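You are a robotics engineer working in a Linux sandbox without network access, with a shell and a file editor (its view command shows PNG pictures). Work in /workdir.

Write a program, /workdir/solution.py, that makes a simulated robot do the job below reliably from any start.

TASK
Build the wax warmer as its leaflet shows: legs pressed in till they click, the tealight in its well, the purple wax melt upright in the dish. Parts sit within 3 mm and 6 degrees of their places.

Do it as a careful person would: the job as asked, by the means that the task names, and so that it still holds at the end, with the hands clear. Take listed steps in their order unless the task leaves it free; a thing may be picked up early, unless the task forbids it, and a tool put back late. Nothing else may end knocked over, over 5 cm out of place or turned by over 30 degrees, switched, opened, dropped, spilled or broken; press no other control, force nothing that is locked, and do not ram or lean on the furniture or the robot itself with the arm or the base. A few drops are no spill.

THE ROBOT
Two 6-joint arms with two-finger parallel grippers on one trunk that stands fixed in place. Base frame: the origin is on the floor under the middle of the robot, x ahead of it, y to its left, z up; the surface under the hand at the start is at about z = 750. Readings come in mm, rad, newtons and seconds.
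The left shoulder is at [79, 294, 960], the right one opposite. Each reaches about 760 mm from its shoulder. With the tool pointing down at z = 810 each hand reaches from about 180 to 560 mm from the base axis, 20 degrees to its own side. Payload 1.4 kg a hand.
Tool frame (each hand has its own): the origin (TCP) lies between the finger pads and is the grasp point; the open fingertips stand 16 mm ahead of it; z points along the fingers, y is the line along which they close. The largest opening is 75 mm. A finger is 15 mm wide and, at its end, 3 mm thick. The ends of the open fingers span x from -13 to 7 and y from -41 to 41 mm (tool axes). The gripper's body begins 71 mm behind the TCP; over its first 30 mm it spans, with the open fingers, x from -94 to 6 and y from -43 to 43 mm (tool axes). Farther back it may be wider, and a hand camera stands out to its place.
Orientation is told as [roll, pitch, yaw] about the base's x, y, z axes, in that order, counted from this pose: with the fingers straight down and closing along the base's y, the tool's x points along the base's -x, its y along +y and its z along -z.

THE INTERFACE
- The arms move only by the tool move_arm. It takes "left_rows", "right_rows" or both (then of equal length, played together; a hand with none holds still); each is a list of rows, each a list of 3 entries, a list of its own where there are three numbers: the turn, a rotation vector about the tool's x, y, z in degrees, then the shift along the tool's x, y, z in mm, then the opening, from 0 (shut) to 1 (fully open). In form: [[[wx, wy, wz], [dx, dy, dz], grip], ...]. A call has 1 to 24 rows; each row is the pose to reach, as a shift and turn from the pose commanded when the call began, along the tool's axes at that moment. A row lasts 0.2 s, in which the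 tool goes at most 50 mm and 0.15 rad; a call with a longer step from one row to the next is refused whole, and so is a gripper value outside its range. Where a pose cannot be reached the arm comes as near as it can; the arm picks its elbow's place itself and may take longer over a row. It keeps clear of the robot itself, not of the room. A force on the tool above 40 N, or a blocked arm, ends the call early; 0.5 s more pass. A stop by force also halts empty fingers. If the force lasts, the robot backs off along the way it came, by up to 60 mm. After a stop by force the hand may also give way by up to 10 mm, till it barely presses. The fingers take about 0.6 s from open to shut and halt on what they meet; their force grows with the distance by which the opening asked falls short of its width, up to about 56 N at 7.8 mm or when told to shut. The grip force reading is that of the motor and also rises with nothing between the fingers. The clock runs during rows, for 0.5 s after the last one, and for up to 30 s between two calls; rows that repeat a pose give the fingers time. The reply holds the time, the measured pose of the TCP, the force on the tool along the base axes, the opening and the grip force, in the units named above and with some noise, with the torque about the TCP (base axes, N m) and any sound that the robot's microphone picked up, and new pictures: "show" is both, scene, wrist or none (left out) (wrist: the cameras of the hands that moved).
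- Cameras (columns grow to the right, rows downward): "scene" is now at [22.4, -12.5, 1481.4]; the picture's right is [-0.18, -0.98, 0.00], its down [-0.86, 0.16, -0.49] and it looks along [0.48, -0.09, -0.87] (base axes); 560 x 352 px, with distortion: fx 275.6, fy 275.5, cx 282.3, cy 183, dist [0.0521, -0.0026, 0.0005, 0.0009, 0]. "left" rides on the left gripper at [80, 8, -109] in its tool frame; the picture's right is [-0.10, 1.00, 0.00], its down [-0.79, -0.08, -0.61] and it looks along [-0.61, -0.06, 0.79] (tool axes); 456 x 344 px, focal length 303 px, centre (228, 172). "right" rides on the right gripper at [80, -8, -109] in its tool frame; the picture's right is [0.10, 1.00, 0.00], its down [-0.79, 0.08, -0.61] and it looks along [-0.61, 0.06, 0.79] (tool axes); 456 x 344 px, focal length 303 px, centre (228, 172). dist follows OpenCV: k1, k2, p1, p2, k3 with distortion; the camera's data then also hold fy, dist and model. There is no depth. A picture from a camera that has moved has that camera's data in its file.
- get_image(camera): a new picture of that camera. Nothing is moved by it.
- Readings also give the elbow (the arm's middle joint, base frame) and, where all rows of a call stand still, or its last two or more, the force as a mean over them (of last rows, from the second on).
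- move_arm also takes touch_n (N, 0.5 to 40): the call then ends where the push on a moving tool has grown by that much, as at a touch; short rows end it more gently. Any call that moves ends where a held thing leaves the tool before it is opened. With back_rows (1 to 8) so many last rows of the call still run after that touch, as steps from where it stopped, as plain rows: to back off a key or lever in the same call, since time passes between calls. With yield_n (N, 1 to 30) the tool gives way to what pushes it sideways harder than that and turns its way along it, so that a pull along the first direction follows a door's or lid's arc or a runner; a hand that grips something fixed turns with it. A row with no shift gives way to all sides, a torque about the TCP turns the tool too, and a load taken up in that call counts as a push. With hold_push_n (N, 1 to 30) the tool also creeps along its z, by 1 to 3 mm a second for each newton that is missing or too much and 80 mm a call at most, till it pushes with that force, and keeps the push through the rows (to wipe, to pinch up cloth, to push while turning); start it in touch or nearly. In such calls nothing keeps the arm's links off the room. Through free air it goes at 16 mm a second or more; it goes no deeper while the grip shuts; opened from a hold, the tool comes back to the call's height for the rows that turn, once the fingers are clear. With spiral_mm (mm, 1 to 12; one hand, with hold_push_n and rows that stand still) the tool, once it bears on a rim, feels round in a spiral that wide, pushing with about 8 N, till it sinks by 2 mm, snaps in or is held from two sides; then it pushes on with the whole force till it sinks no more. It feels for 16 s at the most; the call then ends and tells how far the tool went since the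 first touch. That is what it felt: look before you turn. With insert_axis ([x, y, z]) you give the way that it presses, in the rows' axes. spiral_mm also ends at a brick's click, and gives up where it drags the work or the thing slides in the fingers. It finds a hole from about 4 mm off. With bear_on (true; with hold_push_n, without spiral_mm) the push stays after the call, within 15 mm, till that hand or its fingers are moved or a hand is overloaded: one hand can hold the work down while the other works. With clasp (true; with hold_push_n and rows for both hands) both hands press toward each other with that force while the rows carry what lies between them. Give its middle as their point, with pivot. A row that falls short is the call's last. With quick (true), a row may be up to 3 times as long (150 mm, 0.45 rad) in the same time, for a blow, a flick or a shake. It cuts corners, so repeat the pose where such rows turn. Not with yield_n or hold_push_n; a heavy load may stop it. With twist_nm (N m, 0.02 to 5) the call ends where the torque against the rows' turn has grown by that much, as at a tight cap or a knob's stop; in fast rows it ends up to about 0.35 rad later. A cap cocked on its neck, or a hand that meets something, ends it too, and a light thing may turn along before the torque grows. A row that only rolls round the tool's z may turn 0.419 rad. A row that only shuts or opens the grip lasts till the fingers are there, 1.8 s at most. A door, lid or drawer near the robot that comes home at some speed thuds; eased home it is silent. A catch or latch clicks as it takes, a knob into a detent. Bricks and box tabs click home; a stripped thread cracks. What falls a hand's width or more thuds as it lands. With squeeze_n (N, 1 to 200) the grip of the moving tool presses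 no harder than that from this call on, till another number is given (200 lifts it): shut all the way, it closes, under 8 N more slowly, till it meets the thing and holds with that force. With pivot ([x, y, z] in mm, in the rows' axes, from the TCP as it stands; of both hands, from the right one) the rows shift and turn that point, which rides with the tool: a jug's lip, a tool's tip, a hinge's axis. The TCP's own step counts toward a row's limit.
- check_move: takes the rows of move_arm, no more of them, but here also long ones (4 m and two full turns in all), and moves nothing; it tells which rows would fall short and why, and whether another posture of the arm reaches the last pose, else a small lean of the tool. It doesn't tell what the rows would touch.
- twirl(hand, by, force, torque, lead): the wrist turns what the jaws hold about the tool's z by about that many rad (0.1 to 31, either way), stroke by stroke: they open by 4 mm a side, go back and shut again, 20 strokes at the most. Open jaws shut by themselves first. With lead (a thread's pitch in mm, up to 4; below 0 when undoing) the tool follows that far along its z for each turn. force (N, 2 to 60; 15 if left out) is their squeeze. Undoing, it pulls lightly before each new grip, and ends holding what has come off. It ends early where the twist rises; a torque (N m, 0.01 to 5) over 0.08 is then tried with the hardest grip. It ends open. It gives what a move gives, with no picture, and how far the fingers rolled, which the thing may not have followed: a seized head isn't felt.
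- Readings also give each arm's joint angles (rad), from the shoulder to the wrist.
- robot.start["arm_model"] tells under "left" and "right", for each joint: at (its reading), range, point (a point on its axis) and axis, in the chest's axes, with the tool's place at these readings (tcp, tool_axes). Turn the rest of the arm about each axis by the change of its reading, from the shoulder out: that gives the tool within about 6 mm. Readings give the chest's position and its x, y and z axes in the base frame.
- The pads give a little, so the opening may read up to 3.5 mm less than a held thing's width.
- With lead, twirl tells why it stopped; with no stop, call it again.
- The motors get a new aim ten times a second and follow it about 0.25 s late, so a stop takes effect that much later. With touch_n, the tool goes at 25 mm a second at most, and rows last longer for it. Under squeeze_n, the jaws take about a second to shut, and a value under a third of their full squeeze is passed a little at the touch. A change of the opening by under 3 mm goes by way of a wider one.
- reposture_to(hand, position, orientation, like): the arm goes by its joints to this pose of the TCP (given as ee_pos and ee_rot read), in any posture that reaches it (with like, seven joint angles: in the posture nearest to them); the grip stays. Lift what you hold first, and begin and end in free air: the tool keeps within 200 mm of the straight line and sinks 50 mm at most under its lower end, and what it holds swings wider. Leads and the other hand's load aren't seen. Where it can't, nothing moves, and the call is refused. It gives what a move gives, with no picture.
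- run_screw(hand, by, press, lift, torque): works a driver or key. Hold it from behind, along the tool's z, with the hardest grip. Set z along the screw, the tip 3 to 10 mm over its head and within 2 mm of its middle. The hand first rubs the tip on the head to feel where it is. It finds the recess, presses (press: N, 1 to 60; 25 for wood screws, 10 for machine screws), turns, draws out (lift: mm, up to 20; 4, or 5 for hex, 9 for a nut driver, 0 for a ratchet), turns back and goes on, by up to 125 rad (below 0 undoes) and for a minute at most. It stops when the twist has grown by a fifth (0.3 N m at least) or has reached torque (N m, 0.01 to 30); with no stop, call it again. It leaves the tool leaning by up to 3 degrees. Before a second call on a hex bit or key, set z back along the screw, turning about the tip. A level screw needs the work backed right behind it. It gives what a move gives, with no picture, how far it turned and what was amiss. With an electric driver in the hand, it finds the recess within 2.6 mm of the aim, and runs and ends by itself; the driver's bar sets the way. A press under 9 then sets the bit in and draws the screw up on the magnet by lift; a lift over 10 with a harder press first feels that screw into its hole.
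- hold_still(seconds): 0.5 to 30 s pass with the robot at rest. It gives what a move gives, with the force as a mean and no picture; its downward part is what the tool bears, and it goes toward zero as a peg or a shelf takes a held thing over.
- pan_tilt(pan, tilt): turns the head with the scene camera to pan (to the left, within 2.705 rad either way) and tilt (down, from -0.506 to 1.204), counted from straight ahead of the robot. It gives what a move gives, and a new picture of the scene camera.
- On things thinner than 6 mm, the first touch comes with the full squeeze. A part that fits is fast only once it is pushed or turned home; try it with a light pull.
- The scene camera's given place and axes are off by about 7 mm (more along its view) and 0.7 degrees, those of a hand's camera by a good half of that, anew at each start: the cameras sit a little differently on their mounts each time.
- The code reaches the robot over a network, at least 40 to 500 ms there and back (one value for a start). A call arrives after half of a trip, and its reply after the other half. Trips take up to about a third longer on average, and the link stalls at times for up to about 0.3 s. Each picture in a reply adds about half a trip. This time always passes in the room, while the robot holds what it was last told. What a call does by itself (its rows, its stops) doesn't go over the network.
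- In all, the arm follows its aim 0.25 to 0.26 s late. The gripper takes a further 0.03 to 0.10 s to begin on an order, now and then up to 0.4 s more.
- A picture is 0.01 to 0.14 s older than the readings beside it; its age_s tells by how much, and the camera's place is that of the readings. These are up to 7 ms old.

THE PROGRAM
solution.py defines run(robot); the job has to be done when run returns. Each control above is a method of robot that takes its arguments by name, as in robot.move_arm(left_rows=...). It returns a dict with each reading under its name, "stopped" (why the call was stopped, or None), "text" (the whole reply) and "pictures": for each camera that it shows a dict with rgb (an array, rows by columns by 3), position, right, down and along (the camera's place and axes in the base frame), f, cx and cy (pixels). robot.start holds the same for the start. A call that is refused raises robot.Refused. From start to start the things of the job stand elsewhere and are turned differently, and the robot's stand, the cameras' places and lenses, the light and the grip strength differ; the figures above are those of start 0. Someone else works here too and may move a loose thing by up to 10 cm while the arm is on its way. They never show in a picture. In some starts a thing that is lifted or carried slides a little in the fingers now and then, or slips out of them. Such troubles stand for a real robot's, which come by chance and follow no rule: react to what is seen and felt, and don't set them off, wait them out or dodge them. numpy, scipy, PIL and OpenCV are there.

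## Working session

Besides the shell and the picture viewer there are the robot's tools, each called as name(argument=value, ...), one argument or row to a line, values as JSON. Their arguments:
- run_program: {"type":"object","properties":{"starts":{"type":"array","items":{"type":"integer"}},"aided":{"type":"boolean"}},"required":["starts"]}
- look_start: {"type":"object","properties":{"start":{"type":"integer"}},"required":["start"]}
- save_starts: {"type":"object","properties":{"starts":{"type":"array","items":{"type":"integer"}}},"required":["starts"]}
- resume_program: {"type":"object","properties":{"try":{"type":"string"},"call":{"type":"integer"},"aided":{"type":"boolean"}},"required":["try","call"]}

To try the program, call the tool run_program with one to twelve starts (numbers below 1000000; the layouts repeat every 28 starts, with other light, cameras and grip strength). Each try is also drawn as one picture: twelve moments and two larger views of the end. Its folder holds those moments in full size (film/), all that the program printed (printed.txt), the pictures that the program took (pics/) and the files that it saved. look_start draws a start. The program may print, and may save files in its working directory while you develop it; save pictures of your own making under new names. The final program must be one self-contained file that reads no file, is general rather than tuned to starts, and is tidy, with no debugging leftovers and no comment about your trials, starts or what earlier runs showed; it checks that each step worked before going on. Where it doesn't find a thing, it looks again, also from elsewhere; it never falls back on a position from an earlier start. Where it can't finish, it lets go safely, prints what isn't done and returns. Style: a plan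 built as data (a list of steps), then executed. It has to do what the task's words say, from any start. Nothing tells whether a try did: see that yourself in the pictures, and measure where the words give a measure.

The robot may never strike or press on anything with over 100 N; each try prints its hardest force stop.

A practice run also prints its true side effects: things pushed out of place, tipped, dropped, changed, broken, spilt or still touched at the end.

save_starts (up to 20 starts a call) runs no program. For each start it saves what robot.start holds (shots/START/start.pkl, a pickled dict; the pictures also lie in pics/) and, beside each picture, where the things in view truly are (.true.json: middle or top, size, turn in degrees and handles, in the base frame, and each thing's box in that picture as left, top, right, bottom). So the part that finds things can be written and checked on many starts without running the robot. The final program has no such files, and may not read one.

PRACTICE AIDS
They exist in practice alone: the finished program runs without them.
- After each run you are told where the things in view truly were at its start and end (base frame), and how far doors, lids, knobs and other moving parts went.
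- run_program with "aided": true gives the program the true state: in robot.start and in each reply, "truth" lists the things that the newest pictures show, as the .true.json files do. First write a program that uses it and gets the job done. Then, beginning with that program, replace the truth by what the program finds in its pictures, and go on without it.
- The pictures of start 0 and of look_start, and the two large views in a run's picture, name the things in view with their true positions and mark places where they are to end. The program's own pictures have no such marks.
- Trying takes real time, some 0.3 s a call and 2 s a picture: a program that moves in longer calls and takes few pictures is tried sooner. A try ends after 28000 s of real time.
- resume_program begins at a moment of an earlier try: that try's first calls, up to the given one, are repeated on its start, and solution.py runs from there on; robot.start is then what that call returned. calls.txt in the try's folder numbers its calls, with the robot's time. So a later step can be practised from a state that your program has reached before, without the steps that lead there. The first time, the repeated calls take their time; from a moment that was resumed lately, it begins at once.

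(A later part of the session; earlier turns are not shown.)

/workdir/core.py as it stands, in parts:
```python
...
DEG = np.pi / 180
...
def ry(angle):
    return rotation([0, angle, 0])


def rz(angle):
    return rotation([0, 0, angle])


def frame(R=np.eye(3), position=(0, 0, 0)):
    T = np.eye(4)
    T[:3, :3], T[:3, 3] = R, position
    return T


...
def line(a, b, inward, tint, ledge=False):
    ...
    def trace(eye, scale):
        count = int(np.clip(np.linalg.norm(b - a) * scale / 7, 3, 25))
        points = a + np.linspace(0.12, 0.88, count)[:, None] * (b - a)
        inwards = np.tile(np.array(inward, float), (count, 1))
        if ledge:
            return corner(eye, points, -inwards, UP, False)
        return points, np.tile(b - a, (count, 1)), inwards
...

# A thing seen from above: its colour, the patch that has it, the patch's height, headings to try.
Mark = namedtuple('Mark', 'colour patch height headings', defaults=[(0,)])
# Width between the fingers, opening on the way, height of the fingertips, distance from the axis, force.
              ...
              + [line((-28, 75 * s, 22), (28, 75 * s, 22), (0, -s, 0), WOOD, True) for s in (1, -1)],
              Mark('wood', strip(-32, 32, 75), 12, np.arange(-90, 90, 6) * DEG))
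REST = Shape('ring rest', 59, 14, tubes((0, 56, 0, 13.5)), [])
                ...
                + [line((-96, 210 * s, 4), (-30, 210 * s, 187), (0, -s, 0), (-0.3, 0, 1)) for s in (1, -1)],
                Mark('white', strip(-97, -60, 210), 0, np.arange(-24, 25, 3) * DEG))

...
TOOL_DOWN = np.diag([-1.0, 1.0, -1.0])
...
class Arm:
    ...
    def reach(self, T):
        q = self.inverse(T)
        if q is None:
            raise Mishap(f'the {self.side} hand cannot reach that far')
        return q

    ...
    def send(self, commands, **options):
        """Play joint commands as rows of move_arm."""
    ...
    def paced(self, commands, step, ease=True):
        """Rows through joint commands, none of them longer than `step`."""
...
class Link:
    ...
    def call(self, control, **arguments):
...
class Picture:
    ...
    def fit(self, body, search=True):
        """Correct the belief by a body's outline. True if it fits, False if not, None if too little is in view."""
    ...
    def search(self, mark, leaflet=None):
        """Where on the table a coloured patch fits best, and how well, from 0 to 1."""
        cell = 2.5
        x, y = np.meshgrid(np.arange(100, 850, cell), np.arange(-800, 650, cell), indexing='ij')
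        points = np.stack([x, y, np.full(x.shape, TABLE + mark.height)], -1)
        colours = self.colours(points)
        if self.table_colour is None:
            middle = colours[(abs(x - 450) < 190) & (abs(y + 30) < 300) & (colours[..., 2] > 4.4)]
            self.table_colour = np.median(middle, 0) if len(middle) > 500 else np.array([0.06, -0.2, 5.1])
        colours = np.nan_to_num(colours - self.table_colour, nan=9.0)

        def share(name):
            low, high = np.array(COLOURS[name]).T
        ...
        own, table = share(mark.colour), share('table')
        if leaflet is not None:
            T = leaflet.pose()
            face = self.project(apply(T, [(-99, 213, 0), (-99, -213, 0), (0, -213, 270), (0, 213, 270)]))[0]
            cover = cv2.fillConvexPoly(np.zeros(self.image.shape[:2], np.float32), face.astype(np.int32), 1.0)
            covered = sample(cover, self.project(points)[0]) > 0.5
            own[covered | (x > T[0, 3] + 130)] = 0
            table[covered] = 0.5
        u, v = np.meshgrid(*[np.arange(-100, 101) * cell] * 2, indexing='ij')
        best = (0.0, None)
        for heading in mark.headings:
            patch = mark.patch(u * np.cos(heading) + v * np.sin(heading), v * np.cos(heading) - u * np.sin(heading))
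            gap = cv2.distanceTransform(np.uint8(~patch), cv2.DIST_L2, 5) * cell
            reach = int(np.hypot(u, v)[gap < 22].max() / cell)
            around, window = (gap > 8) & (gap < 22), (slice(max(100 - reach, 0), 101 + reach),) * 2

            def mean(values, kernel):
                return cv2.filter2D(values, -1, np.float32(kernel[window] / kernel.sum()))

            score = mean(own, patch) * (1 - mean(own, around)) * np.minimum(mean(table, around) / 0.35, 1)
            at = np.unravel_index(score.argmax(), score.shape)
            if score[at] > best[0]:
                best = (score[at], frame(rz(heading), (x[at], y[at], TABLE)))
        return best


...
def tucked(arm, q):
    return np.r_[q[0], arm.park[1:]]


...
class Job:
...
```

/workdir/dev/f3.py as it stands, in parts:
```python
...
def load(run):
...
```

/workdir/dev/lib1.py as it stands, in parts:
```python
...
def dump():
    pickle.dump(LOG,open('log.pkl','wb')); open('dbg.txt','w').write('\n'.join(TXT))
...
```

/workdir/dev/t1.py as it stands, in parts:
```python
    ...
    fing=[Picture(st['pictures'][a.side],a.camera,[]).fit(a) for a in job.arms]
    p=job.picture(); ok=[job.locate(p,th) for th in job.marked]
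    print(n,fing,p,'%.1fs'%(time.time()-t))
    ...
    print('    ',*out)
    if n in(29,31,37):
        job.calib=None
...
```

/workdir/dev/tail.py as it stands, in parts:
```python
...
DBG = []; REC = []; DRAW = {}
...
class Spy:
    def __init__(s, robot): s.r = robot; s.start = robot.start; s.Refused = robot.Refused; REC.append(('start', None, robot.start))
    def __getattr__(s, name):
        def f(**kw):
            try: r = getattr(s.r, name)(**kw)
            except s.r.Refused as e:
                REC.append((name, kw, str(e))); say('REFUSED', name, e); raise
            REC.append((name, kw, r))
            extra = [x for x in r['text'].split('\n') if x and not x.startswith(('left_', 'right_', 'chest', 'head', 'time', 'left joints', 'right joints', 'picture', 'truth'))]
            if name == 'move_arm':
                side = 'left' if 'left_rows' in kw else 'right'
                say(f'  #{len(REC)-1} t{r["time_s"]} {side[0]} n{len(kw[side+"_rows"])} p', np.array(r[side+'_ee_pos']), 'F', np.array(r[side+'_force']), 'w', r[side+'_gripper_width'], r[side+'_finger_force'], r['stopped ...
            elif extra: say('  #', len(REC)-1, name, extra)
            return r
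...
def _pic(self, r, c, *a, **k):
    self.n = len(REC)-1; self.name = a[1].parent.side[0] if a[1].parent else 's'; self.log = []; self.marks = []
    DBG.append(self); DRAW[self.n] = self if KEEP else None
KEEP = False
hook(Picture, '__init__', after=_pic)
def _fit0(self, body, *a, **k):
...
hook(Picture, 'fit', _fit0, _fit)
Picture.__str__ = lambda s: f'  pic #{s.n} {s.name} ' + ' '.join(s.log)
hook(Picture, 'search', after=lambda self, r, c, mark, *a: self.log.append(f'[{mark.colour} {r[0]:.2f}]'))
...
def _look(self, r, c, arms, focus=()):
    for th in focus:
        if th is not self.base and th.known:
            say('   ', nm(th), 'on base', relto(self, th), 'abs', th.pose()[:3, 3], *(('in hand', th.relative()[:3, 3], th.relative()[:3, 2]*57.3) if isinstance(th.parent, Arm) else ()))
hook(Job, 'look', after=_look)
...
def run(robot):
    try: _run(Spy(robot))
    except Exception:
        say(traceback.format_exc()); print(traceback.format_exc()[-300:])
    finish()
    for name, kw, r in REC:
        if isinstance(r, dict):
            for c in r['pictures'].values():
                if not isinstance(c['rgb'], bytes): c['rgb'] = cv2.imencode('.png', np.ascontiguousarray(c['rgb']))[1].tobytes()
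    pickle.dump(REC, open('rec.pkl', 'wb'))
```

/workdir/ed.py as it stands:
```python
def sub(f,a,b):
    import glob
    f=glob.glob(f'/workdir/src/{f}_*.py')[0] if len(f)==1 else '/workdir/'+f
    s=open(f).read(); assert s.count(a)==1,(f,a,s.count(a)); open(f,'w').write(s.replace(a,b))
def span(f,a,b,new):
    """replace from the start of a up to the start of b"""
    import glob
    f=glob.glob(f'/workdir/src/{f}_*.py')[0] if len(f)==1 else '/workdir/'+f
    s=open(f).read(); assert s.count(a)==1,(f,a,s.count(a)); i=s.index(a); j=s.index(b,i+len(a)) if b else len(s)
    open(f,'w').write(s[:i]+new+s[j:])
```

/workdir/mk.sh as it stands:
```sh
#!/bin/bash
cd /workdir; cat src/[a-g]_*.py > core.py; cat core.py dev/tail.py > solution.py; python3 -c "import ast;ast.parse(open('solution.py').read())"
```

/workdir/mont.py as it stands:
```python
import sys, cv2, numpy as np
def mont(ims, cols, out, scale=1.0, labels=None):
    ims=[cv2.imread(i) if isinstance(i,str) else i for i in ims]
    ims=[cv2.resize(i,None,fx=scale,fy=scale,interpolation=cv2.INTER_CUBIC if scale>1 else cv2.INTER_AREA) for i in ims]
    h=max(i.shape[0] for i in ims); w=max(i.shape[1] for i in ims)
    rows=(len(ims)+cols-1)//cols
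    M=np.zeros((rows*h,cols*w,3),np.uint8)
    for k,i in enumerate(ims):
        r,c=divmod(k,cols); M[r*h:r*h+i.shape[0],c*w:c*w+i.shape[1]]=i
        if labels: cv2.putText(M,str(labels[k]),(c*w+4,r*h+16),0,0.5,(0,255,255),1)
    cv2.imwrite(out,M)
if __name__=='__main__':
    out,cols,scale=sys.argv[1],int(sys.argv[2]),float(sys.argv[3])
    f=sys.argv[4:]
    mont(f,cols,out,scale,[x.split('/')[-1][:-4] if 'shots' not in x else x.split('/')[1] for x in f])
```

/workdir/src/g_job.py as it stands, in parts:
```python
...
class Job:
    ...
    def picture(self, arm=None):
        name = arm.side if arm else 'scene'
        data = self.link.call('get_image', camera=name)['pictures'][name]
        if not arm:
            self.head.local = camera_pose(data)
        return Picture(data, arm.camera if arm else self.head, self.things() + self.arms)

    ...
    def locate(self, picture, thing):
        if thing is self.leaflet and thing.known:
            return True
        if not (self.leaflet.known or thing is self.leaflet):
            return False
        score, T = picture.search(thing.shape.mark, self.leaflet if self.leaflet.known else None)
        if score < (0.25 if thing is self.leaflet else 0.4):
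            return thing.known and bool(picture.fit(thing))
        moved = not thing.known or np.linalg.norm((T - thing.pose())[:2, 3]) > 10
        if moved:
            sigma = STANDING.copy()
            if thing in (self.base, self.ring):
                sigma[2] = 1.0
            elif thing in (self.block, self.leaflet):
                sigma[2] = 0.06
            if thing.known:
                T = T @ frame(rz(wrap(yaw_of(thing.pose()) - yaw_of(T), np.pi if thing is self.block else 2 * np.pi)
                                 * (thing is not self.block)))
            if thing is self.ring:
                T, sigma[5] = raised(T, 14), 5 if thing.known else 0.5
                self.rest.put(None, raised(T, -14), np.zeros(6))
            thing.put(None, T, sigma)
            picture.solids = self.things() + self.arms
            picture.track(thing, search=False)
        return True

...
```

```bash
cd /workdir; python3 - <<'E'
from ed import *
sub('b',"""# A thing seen from above: its colour, the patch that has it, the patch's height, headings to try.
Mark = namedtuple('Mark', 'colour patch height headings', defaults=[(0,)])""","""# A thing seen from above: its colour, the patch that has it, the patch's height, the headings to try,
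# and how far back the table shows round it.
Mark = namedtuple('Mark', 'colour patch height headings back', defaults=[(0,), np.inf])""")
sub('b',"np.arange(-24, 25, 3) * DEG))","np.arange(-20, 21, 4) * DEG, -60))")
sub('b',"np.arange(-90, 90, 6) * DEG","np.arange(-90, 90, 7.5) * DEG")
sub('b',"np.linalg.norm(b - a) * scale / 7, 3, 25","np.linalg.norm(b - a) * scale / 4, 3, 20")
span('e',"        cell = 2.5\n","        points = np.stack","""        cell = 3.0
        x, y = np.meshgrid(np.arange(100, 850, cell), np.arange(-800, 650, cell), indexing='ij')
""")
span('e',"        u, v = np.meshgrid(*[np.arange(-100","            def mean(","""        best = (0.0, None)
        grid = np.stack(np.meshgrid(*[np.arange(-85, 86) * cell] * 2, [0], indexing='ij'), -1)[:, :, 0]
        for heading in mark.headings:
            u, v, _ = np.moveaxis(grid @ rz(heading), -1, 0)
            patch = mark.patch(u, v)
            gap = cv2.distanceTransform(np.uint8(~patch), cv2.DIST_L2, 5) * cell
            around, window = (gap > 8) & (gap < 22) & (u < mark.back), np.ix_(*[(gap < 22).any(1) | (gap < 22).any(1)[::-1],
                                                                                (gap < 22).any(0) | (gap < 22).any(0)[::-1]])

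""")
sub('g',"""        if thing is self.leaflet and thing.known:
            return True
""","""        if thing.known and (thing is self.leaflet or picture.fit(thing)):
            return True
""")
sub('g',"""        if score < (0.25 if thing is self.leaflet else 0.4):
            return thing.known and bool(picture.fit(thing))
""","""        if score < 0.4:
            return False
""")
sub('dev/t1.py',"    p=job.picture();","    for a in job.arms: a.reading=a.park\n    p=job.picture();")
sub('dev/t1.py',"if n in(29,31,37)","if n in()")
E
./mk.sh; python3 dev/t1.py | cut -c1-330
```

```text
29 [True, True]   pic #-1 s [white 0.64] leafl!(32 0.06 d0.0) [green 0.98] base(35 0.97 d6.7) base(70 0.94 d5.7) [wood 0.88] leg b(10 1.00 d4.2) [black 0.92] ring(35 0.94 d1.9) [white 1.00] dish(31 0.94 d4.9) [wax 1.00] teali(12 1.00 d0.9) [purple 1.00] melt(16 1.00 d5.5) 4.4s
     leafl[-33.  -7.]0 base[ 3.1 -0.2]0 leg b[ 2.1 -0.7]2 ring[ 1.9 -2.7] dish[ 7.5 -3.4] teali[ 8.8 -2.3] melt[ 4.5 -1.8]
31 [True, True]   pic #-1 s [white 0.64] leafl!(33 0.06 d0.0) [green 0.99] base(42 0.83 d4.7) base(78 0.91 d5.0) [wood 0.85] leg b(12 1.00 d0.3) [black 0.96] ring(42 0.93 d2.4) [white 0.99] dish(35 0.89 d4.9) [wax 0.84] teali(12 1.00 d1.5) [purple 0.99] melt(16 0.94 d2.2) 4.5s
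     leafl[-22.  -9.]0 base[4.9 1.2]-0 leg b[7.9 1.1]-1 ring[4.5 2.2] dish[ 6.1 -1.4] teali[4.9 0.9] melt[3.5 1.4]
33 [True, True]   pic #-1 s [white 0.61] leafl!(31 0.10 d0.0) [green 0.99] base(33 0.88 d6.2) base(69 0.93 d2.5) [wood 0.86] [black 0.90] ring(33 0.97 d1.9) [white 0.84] dish(29 1.00 d5.7) [wax 1.00] teali(12 1.00 d1.3) [purple 1.00] melt(15 1.00 d6.6) 4.3s
     leafl[-29.  -8.]1 base[5.8 1.1]0 leg b[5. 2.]3 ring[4.  1.7] dish[ 6.3 -2.1] teali[5.8 1. ] melt[5.3 1.7]
34 [True, True]   pic #-1 s [white 0.57] leafl!(33 0.15 d0.0) [green 0.98] base(39 0.90 d7.4) base(75 0.93 d3.0) [wood 0.89] leg b(12 1.00 d1.6) [black 0.75] ring(38 0.87 d1.7) [white 0.99] dish(35 1.00 d1.9) [wax 1.00] teali(12 1.00 d1.7) [purple 1.00] melt(16 1.00 d3.9) 4.4s
     leafl[-32. -26.]-2 base[  7.8 -15.2]-1 leg b[ 10.  -12.8]-0 ring[  7.7 -11.1] dish[  3.8 -13. ] teali[  2.4 -14.2] melt[  7.5 -13. ]
37 [True, True]   pic #-1 s [white 0.65] leafl!(33 0.00 d0.0) [green 0.98] base(42 1.00 d6.3) base(78 1.00 d6.6) [wood 0.87] leg b(12 1.00 d1.3) [black 0.97] ring(40 0.93 d1.9) [white 1.00] dish(36 0.83 d4.3) [wax 1.00] teali(12 1.00 d1.6) [purple 1.00] melt(16 1.00 d3.1) 4.3s
     leafl[-12. -11.]-1 base[11.7  3.5]1 leg b[12.7  4.8]0 ring[9. 5.] dish[15.3 -1.7] teali[10.7  1.5] melt[11.8  2.9]
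39 [True, True]   pic #-1 s [white 0.62] leafl!(34 0.00 d0.0) [green 0.98] base(42 0.95 d2.3) base(77 0.97 d1.1) [wood 0.99] leg b(12 1.00 d0.8) [black 0.95] ring(44 0.91 d2.1) [white 1.00] dish(36 0.94 d6.2) [wax 1.00] teali(12 1.00 d0.6) [purple 1.00] melt(16 1.00 d4.2) 4.3s
     leafl[-17.  -9.]1 base[3.5 2. ]-0 leg b[3.3 1.6]0 ring[2.1 3.3] dish[ 4.  -1.1] teali[4.6 0.5] melt[2.1 2.2]
40 [True, True]   pic #-1 s [white 0.65] leafl!(33 0.03 d0.0) [green 0.99] base(41 0.83 d4.8) base(77 0.87 d5.0) [wood 0.84] leg b(12 1.00 d1.9) [black 0.85] ring(38 0.92 d2.1) [white 1.00] dish(34 0.91 d2.9) [wax 1.00] teali(12 1.00 d1.7) [purple 0.99] melt(16 1.00 d5.5) 4.4s
     leafl[-30. -24.]-1 base[ -1.5 -10.5]0 ring[-3.1 -9.3] dish[  0.5 -13. ] teali[  0.5 -13.5] melt[ -1.8 -11.9]
44 [True, True]   pic #-1 s [white 0.64] leafl!(32 0.31 d0.0) [green 0.99] base(36 0.89 d5.1) base(73 0.93 d1.3) [wood 0.87] leg b(10 1.00 d0.6) [black 0.90] ring(37 0.97 d1.9) [white 1.00] dish(31 0.87 d4.7) [wax 0.97] teali(12 1.00 d2.3) [purple 0.00] 4.3s
     leafl[-29.  -2.]0 base[6.6 0.6]-0 leg b[8.1 2.2]0 ring[6.1 0.2] dish[ 8.9 -0.2] teali[7.9 0.3]
45 [True, True]   pic #-1 s [white 0.62] leafl(32 1.00 d13.5) [green 0.98] base(34 0.82 d6.0) base(69 0.91 d4.2) [wood 0.89] leg b(11 1.00 d1.7) [black 0.95] ring(34 1.00 d1.2) [white 1.00] dish(33 0.97 d3.8) [wax 0.97] teali(12 1.00 d2.4) [purple 1.00] melt(16 1.00 d3.5) 4.3s
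     leafl[8.2 5.6]-1 base[6.8 5.3]0 leg b[6.9 7.7]-1 ring[4.8 6.6] dish[5.2 3.9] teali[5.2 3.5] melt[5.7 6. ]
```

run_program(
  starts=[0],
  aided=true,
)

```text
start 0: the program ran to its end; ended at 115 s after 52 calls; force stops 0; side effects: ww light is still touched; picture: runs/011_start0/film.png
truly, at the start (base frame, mm): warmer base middle [543.0, 8.0, 761.0], turned -145.0 degrees; beeswax tealight middle [374.0, -13.0, 758.0], turned 112.0 degrees; dish ring middle [370.0, 161.0, 768.0], turned -54.0 degrees; warmer dish middle [356.0, -364.0, 763.0], turned -20.0 degrees; wax melt middle [328.0, -123.0, 762.0], turned -17.0 degrees; warmer leg middle [520.0, 250.0, 810.0], turned 82.0 degrees; warmer leg middle [514.0, 201.0, 810.0], turned 82.0 degrees; warmer leg middle [507.0, 151.0, 810.0], turned 82.0 degrees; ring rest middle [370.0, 161.0, 757.0], turned -74.0 degrees; leg block middle [514.0, 201.0, 761.0], turned -98.0 degrees; wax warmer leaflet middle [523.0, -305.0, 883.0], turned -90.0 degrees
truly, at the end (base frame, mm): warmer base middle [543.0, 8.0, 761.0], turned -145.0 degrees; beeswax tealight middle [547.0, 5.0, 806.0], turned 75.0 degrees; dish ring middle [370.0, 161.0, 768.0], turned -54.0 degrees; warmer dish middle [356.0, -364.0, 763.0], turned -20.0 degrees; wax melt middle [328.0, -123.0, 762.0], turned -17.0 degrees; warmer leg middle [520.0, 250.0, 810.0], turned 82.0 degrees; warmer leg middle [514.0, 201.0, 810.0], turned 82.0 degrees; warmer leg middle [507.0, 151.0, 810.0], turned 82.0 degrees; ring rest middle [370.0, 161.0, 757.0], turned -74.0 degrees; leg block middle [514.0, 201.0, 761.0], turned -98.0 degrees; wax warmer leaflet middle [523.0, -305.0, 883.0], turned -90.0 degrees
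^^^
  File "solution.py", line 1307, in new
    r = old(self, *a, **k)
  File "solution.py", line 1197, in place
    check()
    ~~~~~^^
  File "solution.py", line 1193, in check
    raise Mishap(f'cannot see the {part.shape.name} in the hand')
<run_path>.Mishap: cannot see the tealight in the hand
```

```bash
cd /workdir; python3 - <<'E'
from ed import *
span('e',"            around, window = (gap > 8)","            def mean(","""            around = (gap > 8) & (gap < 22) & (u < mark.back)
            window = np.ix_(*[abs(grid[..., i]).max(1 - i) <= abs(grid[gap < 22, i]).max() for i in (0, 1)])

""")
sub('dev/tail.py',"DBG.append(self); DRAW[self.n] = self if KEEP else None\nKEEP = False\n","DBG.append(Note(self)); \nclass Note:\n    def __init__(s, p): s.n, s.name, s.log, s.marks = p.n, p.name, p.log, p.marks\n    def __str__(s): return f'  pic #{s.n} {s.name} ' + ' '.join(s.log)\n")
sub('dev/tail.py',"Picture.__str__ = lambda s: f'  pic #{s.n} {s.name} ' + ' '.join(s.log)","Picture.__str__ = Note.__str__")
sub('dev/tail.py',"    pickle.dump(REC, open('rec.pkl', 'wb'))","    pickle.dump((REC, [(n.n, n.name, n.marks) for n in DBG if isinstance(n, Note)]), open('rec.pkl', 'wb'))")
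sub('dev/tail.py',"print(traceback.format_exc()[-300:])","print(traceback.format_exc()[-90:])")
E
cat > show.py <<'E'
# usage: show.py run scale cols n1 n2 ... [raw]   draws the fitted points on recorded pictures
import sys,pickle,glob,cv2,numpy as np
from mont import mont
run=sorted(glob.glob(f'/workdir/runs/{sys.argv[1]}*'))[-1]; k=float(sys.argv[2]); cols=int(sys.argv[3])
REC,NOTES=pickle.load(open(run+'/rec.pkl','rb')); ims=[]; raw='raw' in sys.argv; lab=[]
for a in sys.argv[4:]:
    if a=='raw': continue
    n,*crop=a.split(':'); n=int(n); r=REC[n][2]; c=list(r['pictures'].values())[0]
    im=cv2.imdecode(np.frombuffer(c['rgb'],np.uint8),1)[...,::-1].copy()
    if 'dist' in c:
        K=np.array([[c['f'],0,c['cx']],[0,c['fy'],c['cy']],[0,0,1]]); im=cv2.undistort(im,K,np.array(c['dist']))
    im=cv2.resize(im,None,fx=k,fy=k,interpolation=cv2.INTER_CUBIC)
    for m,name,marks in NOTES:
        if m==n and not raw:
            for px,good,ok in marks:
                for p,g in zip(px,good): cv2.circle(im,tuple((p*k).astype(int)),1,((0,255,0) if g else (0,0,255)) if ok else (255,0,255),-1)
    if crop: x0,y0,x1,y1=[int(int(v)*k) for v in crop[0].split(',')]; im=im[y0:y1,x0:x1]
    elif 'dist' not in c: im=im[:int(275*k)]
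    ims.append(im); lab.append(n)
mont(ims,cols,'/workdir/v/a.png',1,lab)
E
./mk.sh; grep -v '^  File\|^    [a-z~^]' runs/011_start0/dbg.txt | cut -c1-200
```

```text
  pic #0 l left(106 0.98 d8.0)
  pic #0 r right(102 1.00 d3.6)
survey cpu 0
  #1 t2.0 l n6 p [ 307.9  220.2 1058.3] F [ 0.5 -0.5  0.7] w 74.9 0.0  
  #2 t6.1 l n17 p [ 189.3  527.1 1058.3] F [-0.1 -0.1  1.1] w 74.9 0.0  
  #3 t8.8 r n10 p [ 251.5 -123.2 1058. ] F [ 0.3 -0.2  0.9] w 75.3 0.0  
  #4 t14.0 r n22 p [ 190.6 -527.7 1062.9] F [-0.2  0.7  1.2] w 75.3 0.0  
  # 5 get_image ['taken']
  pic #5 s [white 0.60] leafl!(34 0.15 d0.0) [green 0.97] base(39 0.85 d4.8) base(75 0.91 d3.1) [wood 0.87] leg b(12 1.00 d1.9) [black 0.89] ring(40 1.00 d1.5) [white 0.93] dish(35 0.89 d3.5) [wax 1.0
calibrate cpu 5
  #6 t24.7 l n24 p [466.5 153.3 937.6] F [-0.9  0.5 -0.5] w 74.9 0.1  
  #7 t26.4 l n5 p [436.1  69.3 897.3] F [-0.1 -0.2 -0.6] w 74.9 0.0  
  # 9 get_image ['taken']
  pic #9 l base(140 0.99 d19.0) leg(31 0.97 d1.7)
  #10 t30.6 l n8 p [430.3  18.1 842.8] F [-0.3 -0.1  1. ] w 74.9 0.0  
  # 12 get_image ['taken']
  pic #12 l base(143 0.97 d3.6) leg(46 1.00 d2.3)
  #13 t34.2 l n7 p [470.9  55.3 845.9] F [ 0.4 -0.2  0.6] w 74.9 0.0  
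  # 15 get_image ['taken']
  pic #15 l base(145 0.97 d1.3)
  #16 t38.9 l n12 p [ 284.   168.4 1055.6] F [0.2 0.2 0.5] w 74.9 0.0  
  #17 t43.5 l n19 p [ 185.3  529.2 1054.3] F [ 0.5 -0.2 -0.4] w 74.9 0.0  
  #18 t50.8 r n24 p [ 467.7  -86.4 1084.6] F [-2.7 -1.5 -1.7] w 75.3 0.0  
  #19 t53.9 r n12 p [430.9  11.6 891.9] F [1.2 0.7 0.5] w 75.3 0.0  
  # 21 get_image ['taken']
  pic #21 r base(141 0.98 d16.3) leg(43 1.00 d0.4)
  #22 t57.1 r n2 p [444.3  11.7 844.6] F [0.7 1.2 0.3] w 75.3 0.0  
  # 24 get_image ['taken']
  pic #24 r base(145 0.94 d2.4) leg(27 1.00 d0.0)
  #25 t59.8 r n2 p [470.4   9.6 844.1] F [-2.1 -1.5  0.1] w 75.3 0.2  
  # 27 get_image ['taken']
  pic #27 r base(146 0.88 d0.7)
  #28 t66.4 r n20 p [ 255.8 -125.1 1056.7] F [-1.4 -0.7 -2.2] w 75.3 0.0  
  #29 t71.3 r n21 p [ 192.1 -526.9 1056.7] F [1.2 0.4 0.8] w 75.3 0.0  
survey cpu 11
  # 30 get_image ['taken']
  pic #30 s base(75 0.91 d0.6) leg b(12 1.00 d0.2) ring(39 1.00 d0.1) dish(31 0.87 d0.4) teali(12 1.00 d0.1) melt(16 1.00 d0.2)
inspect cpu 11
GRASP tealight in its well right pitch 45 head 40 -> 5 cpu 14
pick cpu 14
  #31 t75.7 r n2 p [ 191.5 -527.4 1056.9] F [ 0.  -0.1 -0.3] w 66.0 0.0  
  #32 t83.2 r n24 p [313.6 -61.7 978.7] F [-1.  -0.6 -0.7] w 66.0 0.1  
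  #33 t85.3 r n7 p [369.  -16.9 852.6] F [0.7 0.6 1.1] w 66.0 0.1  
  # 35 get_image ['taken']
  pic #35 r teali(12 1.00 d1.8) base(140 0.98 d2.4) leg b(14 1.00 d0.1) ring!(111 0.44 d0.0) leg(36 0.94 d0.3) leg(34 0.94 d0.5) leg(31 0.90 d0.4)
  #36 t88.8 r n4 p [369.1 -19.2 800.9] F [-0.8  0.1  0.3] w 66.0 0.0  
  # 38 get_image ['taken']
  pic #38 r teali(58 0.95 d1.3) base(104 0.94 d0.6) leg b(13 1.00 d0.0) ring!(102 0.49 d0.0) leg(38 0.95 d0.1) leg(34 1.00 d0.4) leg(17 0.94 d0.2)
  #39 t91.9 r n3 p [370.6 -18.3 776. ] F [ 0.3 -0.2  0.6] w 66.0 0.1  
  # 41 get_image ['taken']
  pic #41 r teali(62 0.87 d0.5) base(64 0.78 d0.4) leg b(14 1.00 d0.2) ring!(70 0.43 d0.0) leg(38 0.95 d0.3) leg(31 0.97 d0.3) leg(17 0.88 d0.3)
  #42 t94.6 r n1 p [369.6 -17.9 767.8] F [0.1 0.  0.8] w 66.0 0.1  
  #43 t95.5 r n1 p [371.  -17.1 769.4] F [ 0.4  0.9 -0.2] w 66.0 0.1  
  #44 t99.0 r n2 p [370.7 -16.8 769.3] F [-0.3  0.7 -0.9] w 36.7 14.2  
  #45 t100.4 r n4 p [371.3 -14.7 802.3] F [ 0.  -0.1  0.1] w 36.7 14.8  
place cpu 17
  #46 t103.9 r n12 p [544.9   1.4 816.8] F [-2.2  0.2  0.2] w 36.7 15.2  
watch cpu 18
  #47 t105.2 l n2 p [ 185.2  529.4 1054.5] F [ 0.9 -0.3  0.5] w 74.9 0.1  
  #48 t111.5 l n24 p [460.2 206.  929.6] F [-2.   1.2 -0.1] w 74.9 0.0  
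  #49 t113.1 l n4 p [439.5 139.  894.8] F [-2.1  0.5  0.6] w 74.9 0.1  
  # 51 get_image ['taken']
  pic #51 l base(115 0.93 d0.2) dish(18 0.94 d0.4) leg(39 1.00 d0.4) leg(14 1.00 d1.5)
  # 52 get_image ['taken']
  pic #52 r base(122 0.83 d1.0) teali!(58 0.07 d0.0)
MISHAP cannot see the tealight in the hand
Traceback (most recent call last):
<run_path>.Mishap: cannot see the tealight in the hand

END base [548.4   5.1 749.6] -25 tilt 0.1
END leg block [519.5 198.7 750.2] -8 tilt 0.0
END ring [374.  159.2 764. ] 1 tilt 0.0
END dish [ 356.3 -367.4  750. ] 0 tilt 0.0
END tealight [551.6   1.8 797.3] -36 tilt 0.6
END melt [ 329.3 -124.7  750. ] 0 tilt 0.0
END leg [512.3 148.7 761.4] -8 tilt 0.2
END leg [519.4 198.4 761.3] -8 tilt 0.2
END leg [526.8 248.6 761.3] -8 tilt 0.2
END leaflet [ 466. -314.  750.] 0 tilt 0.0
END ring rest [358. 163. 750.] 0 tilt 0.0
```

```bash
cd /workdir; python3 show.py 011 1.8 2 35 41 51 52
```

```text
Traceback (most recent call last):
  File "/workdir/show.py", line 5, in <module>
    REC,NOTES=pickle.load(open(run+'/rec.pkl','rb')); ims=[]; raw='raw' in sys.argv; lab=[]
    ^^^^^^^^^
ValueError: too many values to unpack (expected 2)
```

View /workdir/v/a.png

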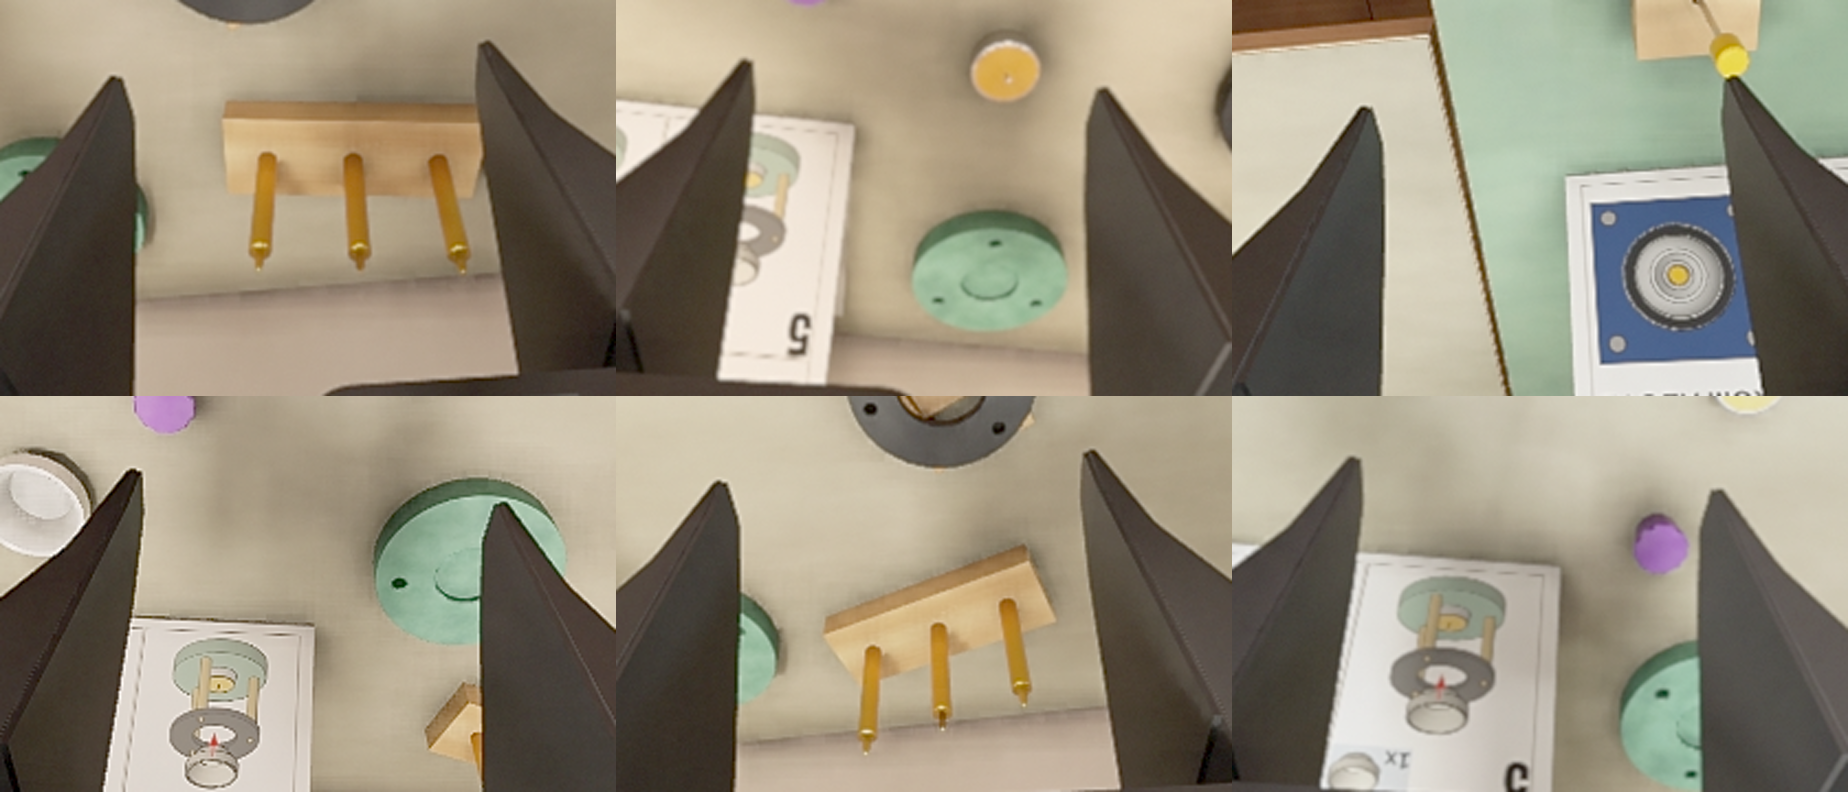

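run_program(
  starts=[0],
  aided=true,
)

```text
start 0: the program ran to its end; ended at 343 s after 283 calls; force stops 0; side effects: ww leg2 is still touched; picture: runs/012_start0/film.png
truly, at the start (base frame, mm): warmer base middle [543.0, 8.0, 761.0], turned -145.0 degrees; beeswax tealight middle [374.0, -13.0, 758.0], turned 112.0 degrees; dish ring middle [370.0, 161.0, 768.0], turned -54.0 degrees; warmer dish middle [356.0, -364.0, 763.0], turned -20.0 degrees; wax melt middle [328.0, -123.0, 762.0], turned -17.0 degrees; warmer leg middle [520.0, 250.0, 810.0], turned 82.0 degrees; warmer leg middle [514.0, 201.0, 810.0], turned 82.0 degrees; warmer leg middle [507.0, 151.0, 810.0], turned 82.0 degrees; ring rest middle [370.0, 161.0, 757.0], turned -74.0 degrees; leg block middle [514.0, 201.0, 761.0], turned -98.0 degrees; wax warmer leaflet middle [523.0, -305.0, 883.0], turned -90.0 degrees
truly, at the end (base frame, mm): warmer base middle [543.0, 8.0, 761.0], turned -145.0 degrees; beeswax tealight middle [543.0, 8.0, 775.0], turned 136.0 degrees; dish ring middle [370.0, 161.0, 768.0], turned -54.0 degrees; warmer dish middle [356.0, -364.0, 763.0], turned -20.0 degrees; wax melt middle [328.0, -123.0, 762.0], turned -17.0 degrees; warmer leg middle [565.0, -25.0, 819.0], turned 84.0 degrees; leg block middle [514.0, 202.0, 761.0], turned -98.0 degrees; ring rest middle [370.0, 161.0, 757.0], turned -74.0 degrees; wax warmer leaflet middle [523.0, -305.0, 883.0], turned -90.0 degrees; mould tube middle [262.0, -777.0, 809.0], turned 90.0 degrees; mould tube middle [318.0, -777.0, 809.0], turned 90.0 degrees; mould tube middle [262.0, -833.0, 809.0], turned 90.0 degrees; mould tube middle [318.0, -833.0, 809.0], turned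 90.0 degrees; tube block middle [290.0, -805.0, 761.0], turned -90.0 degrees; thumb nut middle [170.0, -830.0, 758.0], turned 90.0 degrees
.name} does not go into its place')
<run_path>.Mishap: the leg does not go into its place
```

```bash
cd /workdir; cat > dbg.sh <<'E'
#!/bin/bash
# dbg.sh run [from-pattern] : compact log
f=$(ls -d /workdir/runs/$1* | tail -1)/dbg.txt
grep -v "^  File\|^    [a-z~^_]*[ =(]\|^    *[~^]\|\['taken'\]" $f | sed -n "/${2:-.}/,\$p" | sed 's/  */ /g' | cut -c1-${3:-170}
E
chmod +x dbg.sh; sed -i "s/say('   ', nm(th), 'on base'/say('  =', nm(th), 'on base'/; s/elif extra: say/elif extra and extra != ['taken']: say/" dev/tail.py; ./dbg.sh 012 GRASP | head -70
```

```text
GRASP tealight in its well left pitch 30 head -50 -> -26 cpu 11
pick cpu 11
 #31 t73.2 l n2 p [ 185.9 527.9 1056.1] F [0. 0.4 0.5] w 66.0 0.1 
 #32 t79.5 l n24 p [376.8 -5.9 966.3] F [-0.1 -1.6 0.6] w 66.0 0.0 
 #33 t81.3 l n6 p [371.5 -10.3 854.2] F [-0.2 0.4 0.7] w 66.0 0.0 
 pic #35 l teali(26 1.00 d2.3) base(98 1.00 d0.8) dish(63 0.89 d1.7) melt(41 0.98 d1.2)
 #36 t84.4 l n4 p [370.9 -11.7 804.1] F [ 0.5 0.6 -0.8] w 66.0 0.1 
 pic #38 l teali(56 1.00 d0.7) base(71 0.97 d0.5) dish!(43 0.47 d0.0) melt(47 0.98 d0.4)
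 #39 t87.2 l n3 p [371.4 -12.3 780. ] F [-0.9 0.5 -0.1] w 66.0 0.1 
 #40 t88.0 l n1 p [373.6 -9. 776.8] F [ 0.3 -0.6 -0.6] w 66.0 0.0 
 #41 t89.1 l n2 p [373. -12.9 780.6] F [ 0.2 0. -0.4] w 66.0 0.1 
 #42 t89.9 l n1 p [371.6 -10.5 778.7] F [0.6 0.3 0.1] w 66.0 0.0 
 #43 t90.8 l n1 p [370.9 -12.9 779.7] F [0. 0.7 1.1] w 66.0 0.0 
 pic #45 l teali(62 1.00 d1.5) base(45 0.96 d0.2) dish!(33 0.15 d0.0) melt(37 0.95 d0.7)
 #46 t93.4 l n2 p [372.8 -11. 771.9] F [-0.5 0. 1.4] w 66.0 0.0 
 #47 t96.9 l n2 p [373.1 -10. 769.8] F [-1.2 1. 0.3] w 36.8 14.9 
 #48 t98.5 l n5 p [374.6 -9.3 800.3] F [ 0.8 0.2 -0.6] w 36.8 14.6 
place cpu 12
 #49 t104.8 l n24 p [509.3 10. 865.6] F [-1.7 0.5 0. ] w 36.8 14.3 
 #50 t106.1 l n3 p [540.5 8.4 819.4] F [-3.2 1.5 0.4] w 36.5 14.0 
watch cpu 13
 #51 t107.5 r n2 p [ 193.4 -527.1 1059. ] F [ 0.3 -0.4 0.1] w 75.3 0.1 
 #52 t113.2 r n24 p [375. -61.2 863.8] F [ 0.9 -0.2 0.3] w 75.3 0.0 
 pic #54 r base(139 0.99 d3.3) teali(14 0.71 d0.6) leg b(19 1.00 d0.1) ring(20 0.55 d1.0) leg(31 1.00 d0.2) leg(33 0.97 d0.4) leg(31 0.97 d0.4)
 pic #55 l base(106 0.95 d1.3) teali!(58 0.26 d0.0)
 #56 t116.6 l n3 p [540. 10.1 799.4] F [-0.3 -0.5 0.1] w 36.5 13.7 
 #57 t117.5 l n1 p [538.9 7.8 792.1] F [-0.5 1.3 0.5] w 36.5 13.9 
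 #58 t118.3 l n1 p [542.9 8.6 794.8] F [-2. 0.8 0. ] w 36.5 14.1 
 #59 t119.5 l n2 p [539.1 7.7 790.9] F [-1.9 1.3 -0.4] w 36.5 14.6 
 #60 t120.6 l n2 p [540.8 5.6 796.4] F [-1.4 0.8 -0.6] w 36.5 14.3 
 #61 t121.4 l n1 p [539.4 6.2 794.1] F [ 3.4 -2.4 -0.7] w 37.1 14.8 
 pic #63 r base(114 0.91 d0.7) teali(14 0.71 d2.0) leg b(19 0.95 d0.2) ring!(19 0.53 d0.0) leg(31 0.84 d0.5) leg(33 0.70 d0.4) leg(31 0.94 d0.4)
 pic #64 l base(107 0.86 d0.1) teali!(61 0.49 d0.0)
 #65 t124.4 l n1 p [541.7 8.6 796.4] F [-2.6 0.9 0. ] w 36.9 14.1 
 #66 t125.5 l n1 p [545. 6.7 798. ] F [ 2.5 -1.8 -0.3] w 36.9 14.6 
 #67 t126.3 l n1 p [540.1 9. 791.6] F [ 0.5 0. -1.2] w 36.9 14.2 
 #68 t127.2 l n1 p [538.7 7. 793.4] F [-1.7 2. -0.6] w 36.9 14.1 
 #69 t128.1 l n1 p [542.4 9.1 794.1] F [ 0.9 -0.4 -0.4] w 36.9 14.5 
 pic #71 r base(115 0.95 d0.1) teali(14 0.64 d0.7) leg b(19 1.00 d0.0) ring!(20 0.55 d0.0) leg(31 0.81 d0.1) leg(33 0.79 d0.2) leg(31 0.97 d0.3)
 pic #72 l base(105 0.84 d0.8) teali(61 0.56 d1.0)
 #73 t132.1 l n6 p [542.4 8.8 789.2] F [-1.5 0.5 3.4] w 36.9 14.4 
 pic #75 r base(111 0.95 d0.1) teali(14 0.86 d1.2) leg b(19 1.00 d0.0) ring(21 0.52 d0.2) leg(31 0.71 d0.1) leg(33 0.76 d0.2) leg(31 0.97 d0.2)
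 pic #76 l base(112 0.92 d0.3) teali(61 0.69 d0.2)
 #77 t135.6 l n3 p [540.8 8.3 799.8] F [-1.5 1.6 0.1] w 36.9 14.1 
 #78 t136.7 l n2 p [542. 5.8 798.1] F [-2.1 1.5 -0.2] w 36.9 14.1 
 #79 t137.5 l n1 p [542.3 9.6 794.5] F [1.1 0. 0.1] w 36.9 14.1 
 #80 t138.4 l n1 p [541.3 8.9 793.5] F [-0.1 0.3 0.4] w 36.9 14.2 
 #81 t139.3 l n1 p [541.5 8.8 792.7] F [-0.5 0.8 -0.3] w 36.9 14.0 
 #82 t140.1 l n1 p [543.1 10.4 795.4] F [ 2.2 -1.4 -0.9] w 36.9 13.9 
 pic #84 r base(115 0.86 d0.1) teali(14 0.71 d1.4) leg b(19 1.00 d0.1) ring(21 0.52 d0.2) leg(31 0.84 d0.1) leg(33 0.85 d0.2) leg(31 1.00 d0.1)
 pic #85 l base(106 0.81 d1.2) teali(59 0.58 d0.7)
 #86 t143.3 l n1 p [540.4 8.9 792.6] F [ 0.4 -0.2 0.1] w 36.7 14.0 
 #87 t144.1 l n1 p [542.8 8. 796.4] F [-0.4 -0.5 0.3] w 36.7 14.3 
 #88 t145.2 l n2 p [539.7 9.2 794.4] F [ 0.9 -0.6 -0.7] w 36.7 14.6 
 #89 t146.1 l n1 p [544.2 7.8 796.7] F [ 3.2 -0.7 0.8] w 36.7 14.3 
 #90 t147.1 l n2 p [540.5 10.4 791.5] F [ 2.1 -1.2 0.3] w 36.7 14.4 
 pic #92 r base(114 0.96 d0.4) teali(14 0.86 d0.6) leg b(19 1.00 d0.0) ring(21 0.52 d0.2) leg(29 0.83 d0.2) leg(33 0.67 d0.1) leg(31 0.97 d0.2)
 pic #93 l base(110 0.91 d0.4) teali(59 0.69 d0.1)
 #94 t150.6 l n2 p [540.7 7.3 794.3] F [-3.3 0.9 0.2] w 36.7 14.2 
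 #95 t151.5 l n1 p [539.5 6.2 793.6] F [ 1. -1.4 -0.5] w 36.7 14.2 
 #96 t152.4 l n1 p [541.8 8.1 795.6] F [-0.4 -0.1 -0.5] w 36.7 14.7 
 #97 t153.3 l n1 p [542. 9.1 796.8] F [ 0.8 -1.1 -1.5] w 36.7 14.3 
 #98 t154.3 l n2 p [539.8 8.9 793.4] F [-0.6 0. -0.2] w 36.6 14.8 
 pic #100 r base(114 0.94 d0.0) teali(14 0.79 d0.9) leg b(19 1.00 d0.0) ring!(20 0.55 d0.0) leg(29 0.86 d0.1) leg(33 0.73 d0.1) leg(31 0.94 d0.2)
 pic #101 l base(107 0.85 d0.6) teali(61 0.57 d0.7)
 #102 t157.6 l n2 p [540.4 7.9 793.6] F [-0.3 -0.3 -0.8] w 36.8 14.1 
 #103 t158.4 l n1 p [542.4 8.4 797. ] F [-0.4 -0.5 -1.3] w 36.8 14.1 
 #104 t159.5 l n2 p [540.7 7.4 793. ] F [-1.6 1.9 -0.6] w 37.1 14.2 
 #105 t160.6 l n2 p [542.7 9.3 796.7] F [ 1.7 -1.1 0.4] w 36.9 14.1 
 #106 t161.6 l n2 p [539.6 7.5 791.9] F [-0.9 0.2 0.1] w 36.9 14.3 
```

```bash
cd /workdir; python3 show.py 012 2.2 2 54:60,0,456,200 55:60,0,456,200 75:60,0,456,200 76:60,0,456,200
cat > dev/x1.py <<'E'

def run(robot):
    job=Job(robot); out=[]
    for arm,pos,head in ((job.arms[0],[450,120,900],-25),(job.arms[1],[400,-60,900],35)):
        q0=arm.reach(frame(rz(head*DEG)@ry(-30*DEG)@TOOL_DOWN,pos))
        arm.send(arm.paced([q0],38)); rng=np.random.default_rng(1)
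        seq=[np.full(6,v)*[1,1,-1,1,1,1] for v in list(range(0,21,3))+list(range(18,-19,-3))+list(range(-15,1,3))]
        seq+=[rng.normal(0,7,6) for _ in range(25)]
        for k,d in enumerate(seq):
            arm.send([q0+d/1000]); a=arm.reading.copy()
            job.link.call('hold_still',seconds=0.5); out.append((arm.side,d,(a-q0)*1000,(arm.reading-q0)*1000))
        # decaying dither round random aims
        for k in range(8):
            d=rng.normal(0,7,6); amp=np.array([6,9,10,8,7,7.])
            arm.send([q0+(d+amp*(-1)**(i//2)*(1-(i//2)/8))/1000 for i in range(16)]+[q0+d/1000]); a=arm.reading.copy()
            job.link.call('hold_still',seconds=0.5); out.append((arm.side,d,(a-q0)*1000,(arm.reading-q0)*1000))
        arm.send(arm.paced([tucked(arm,q0),arm.park],38))
    import pickle; pickle.dump(out,open('x.pkl','wb'))
E
cat core.py dev/x1.py > solution.py
```

```text
(no output)
```

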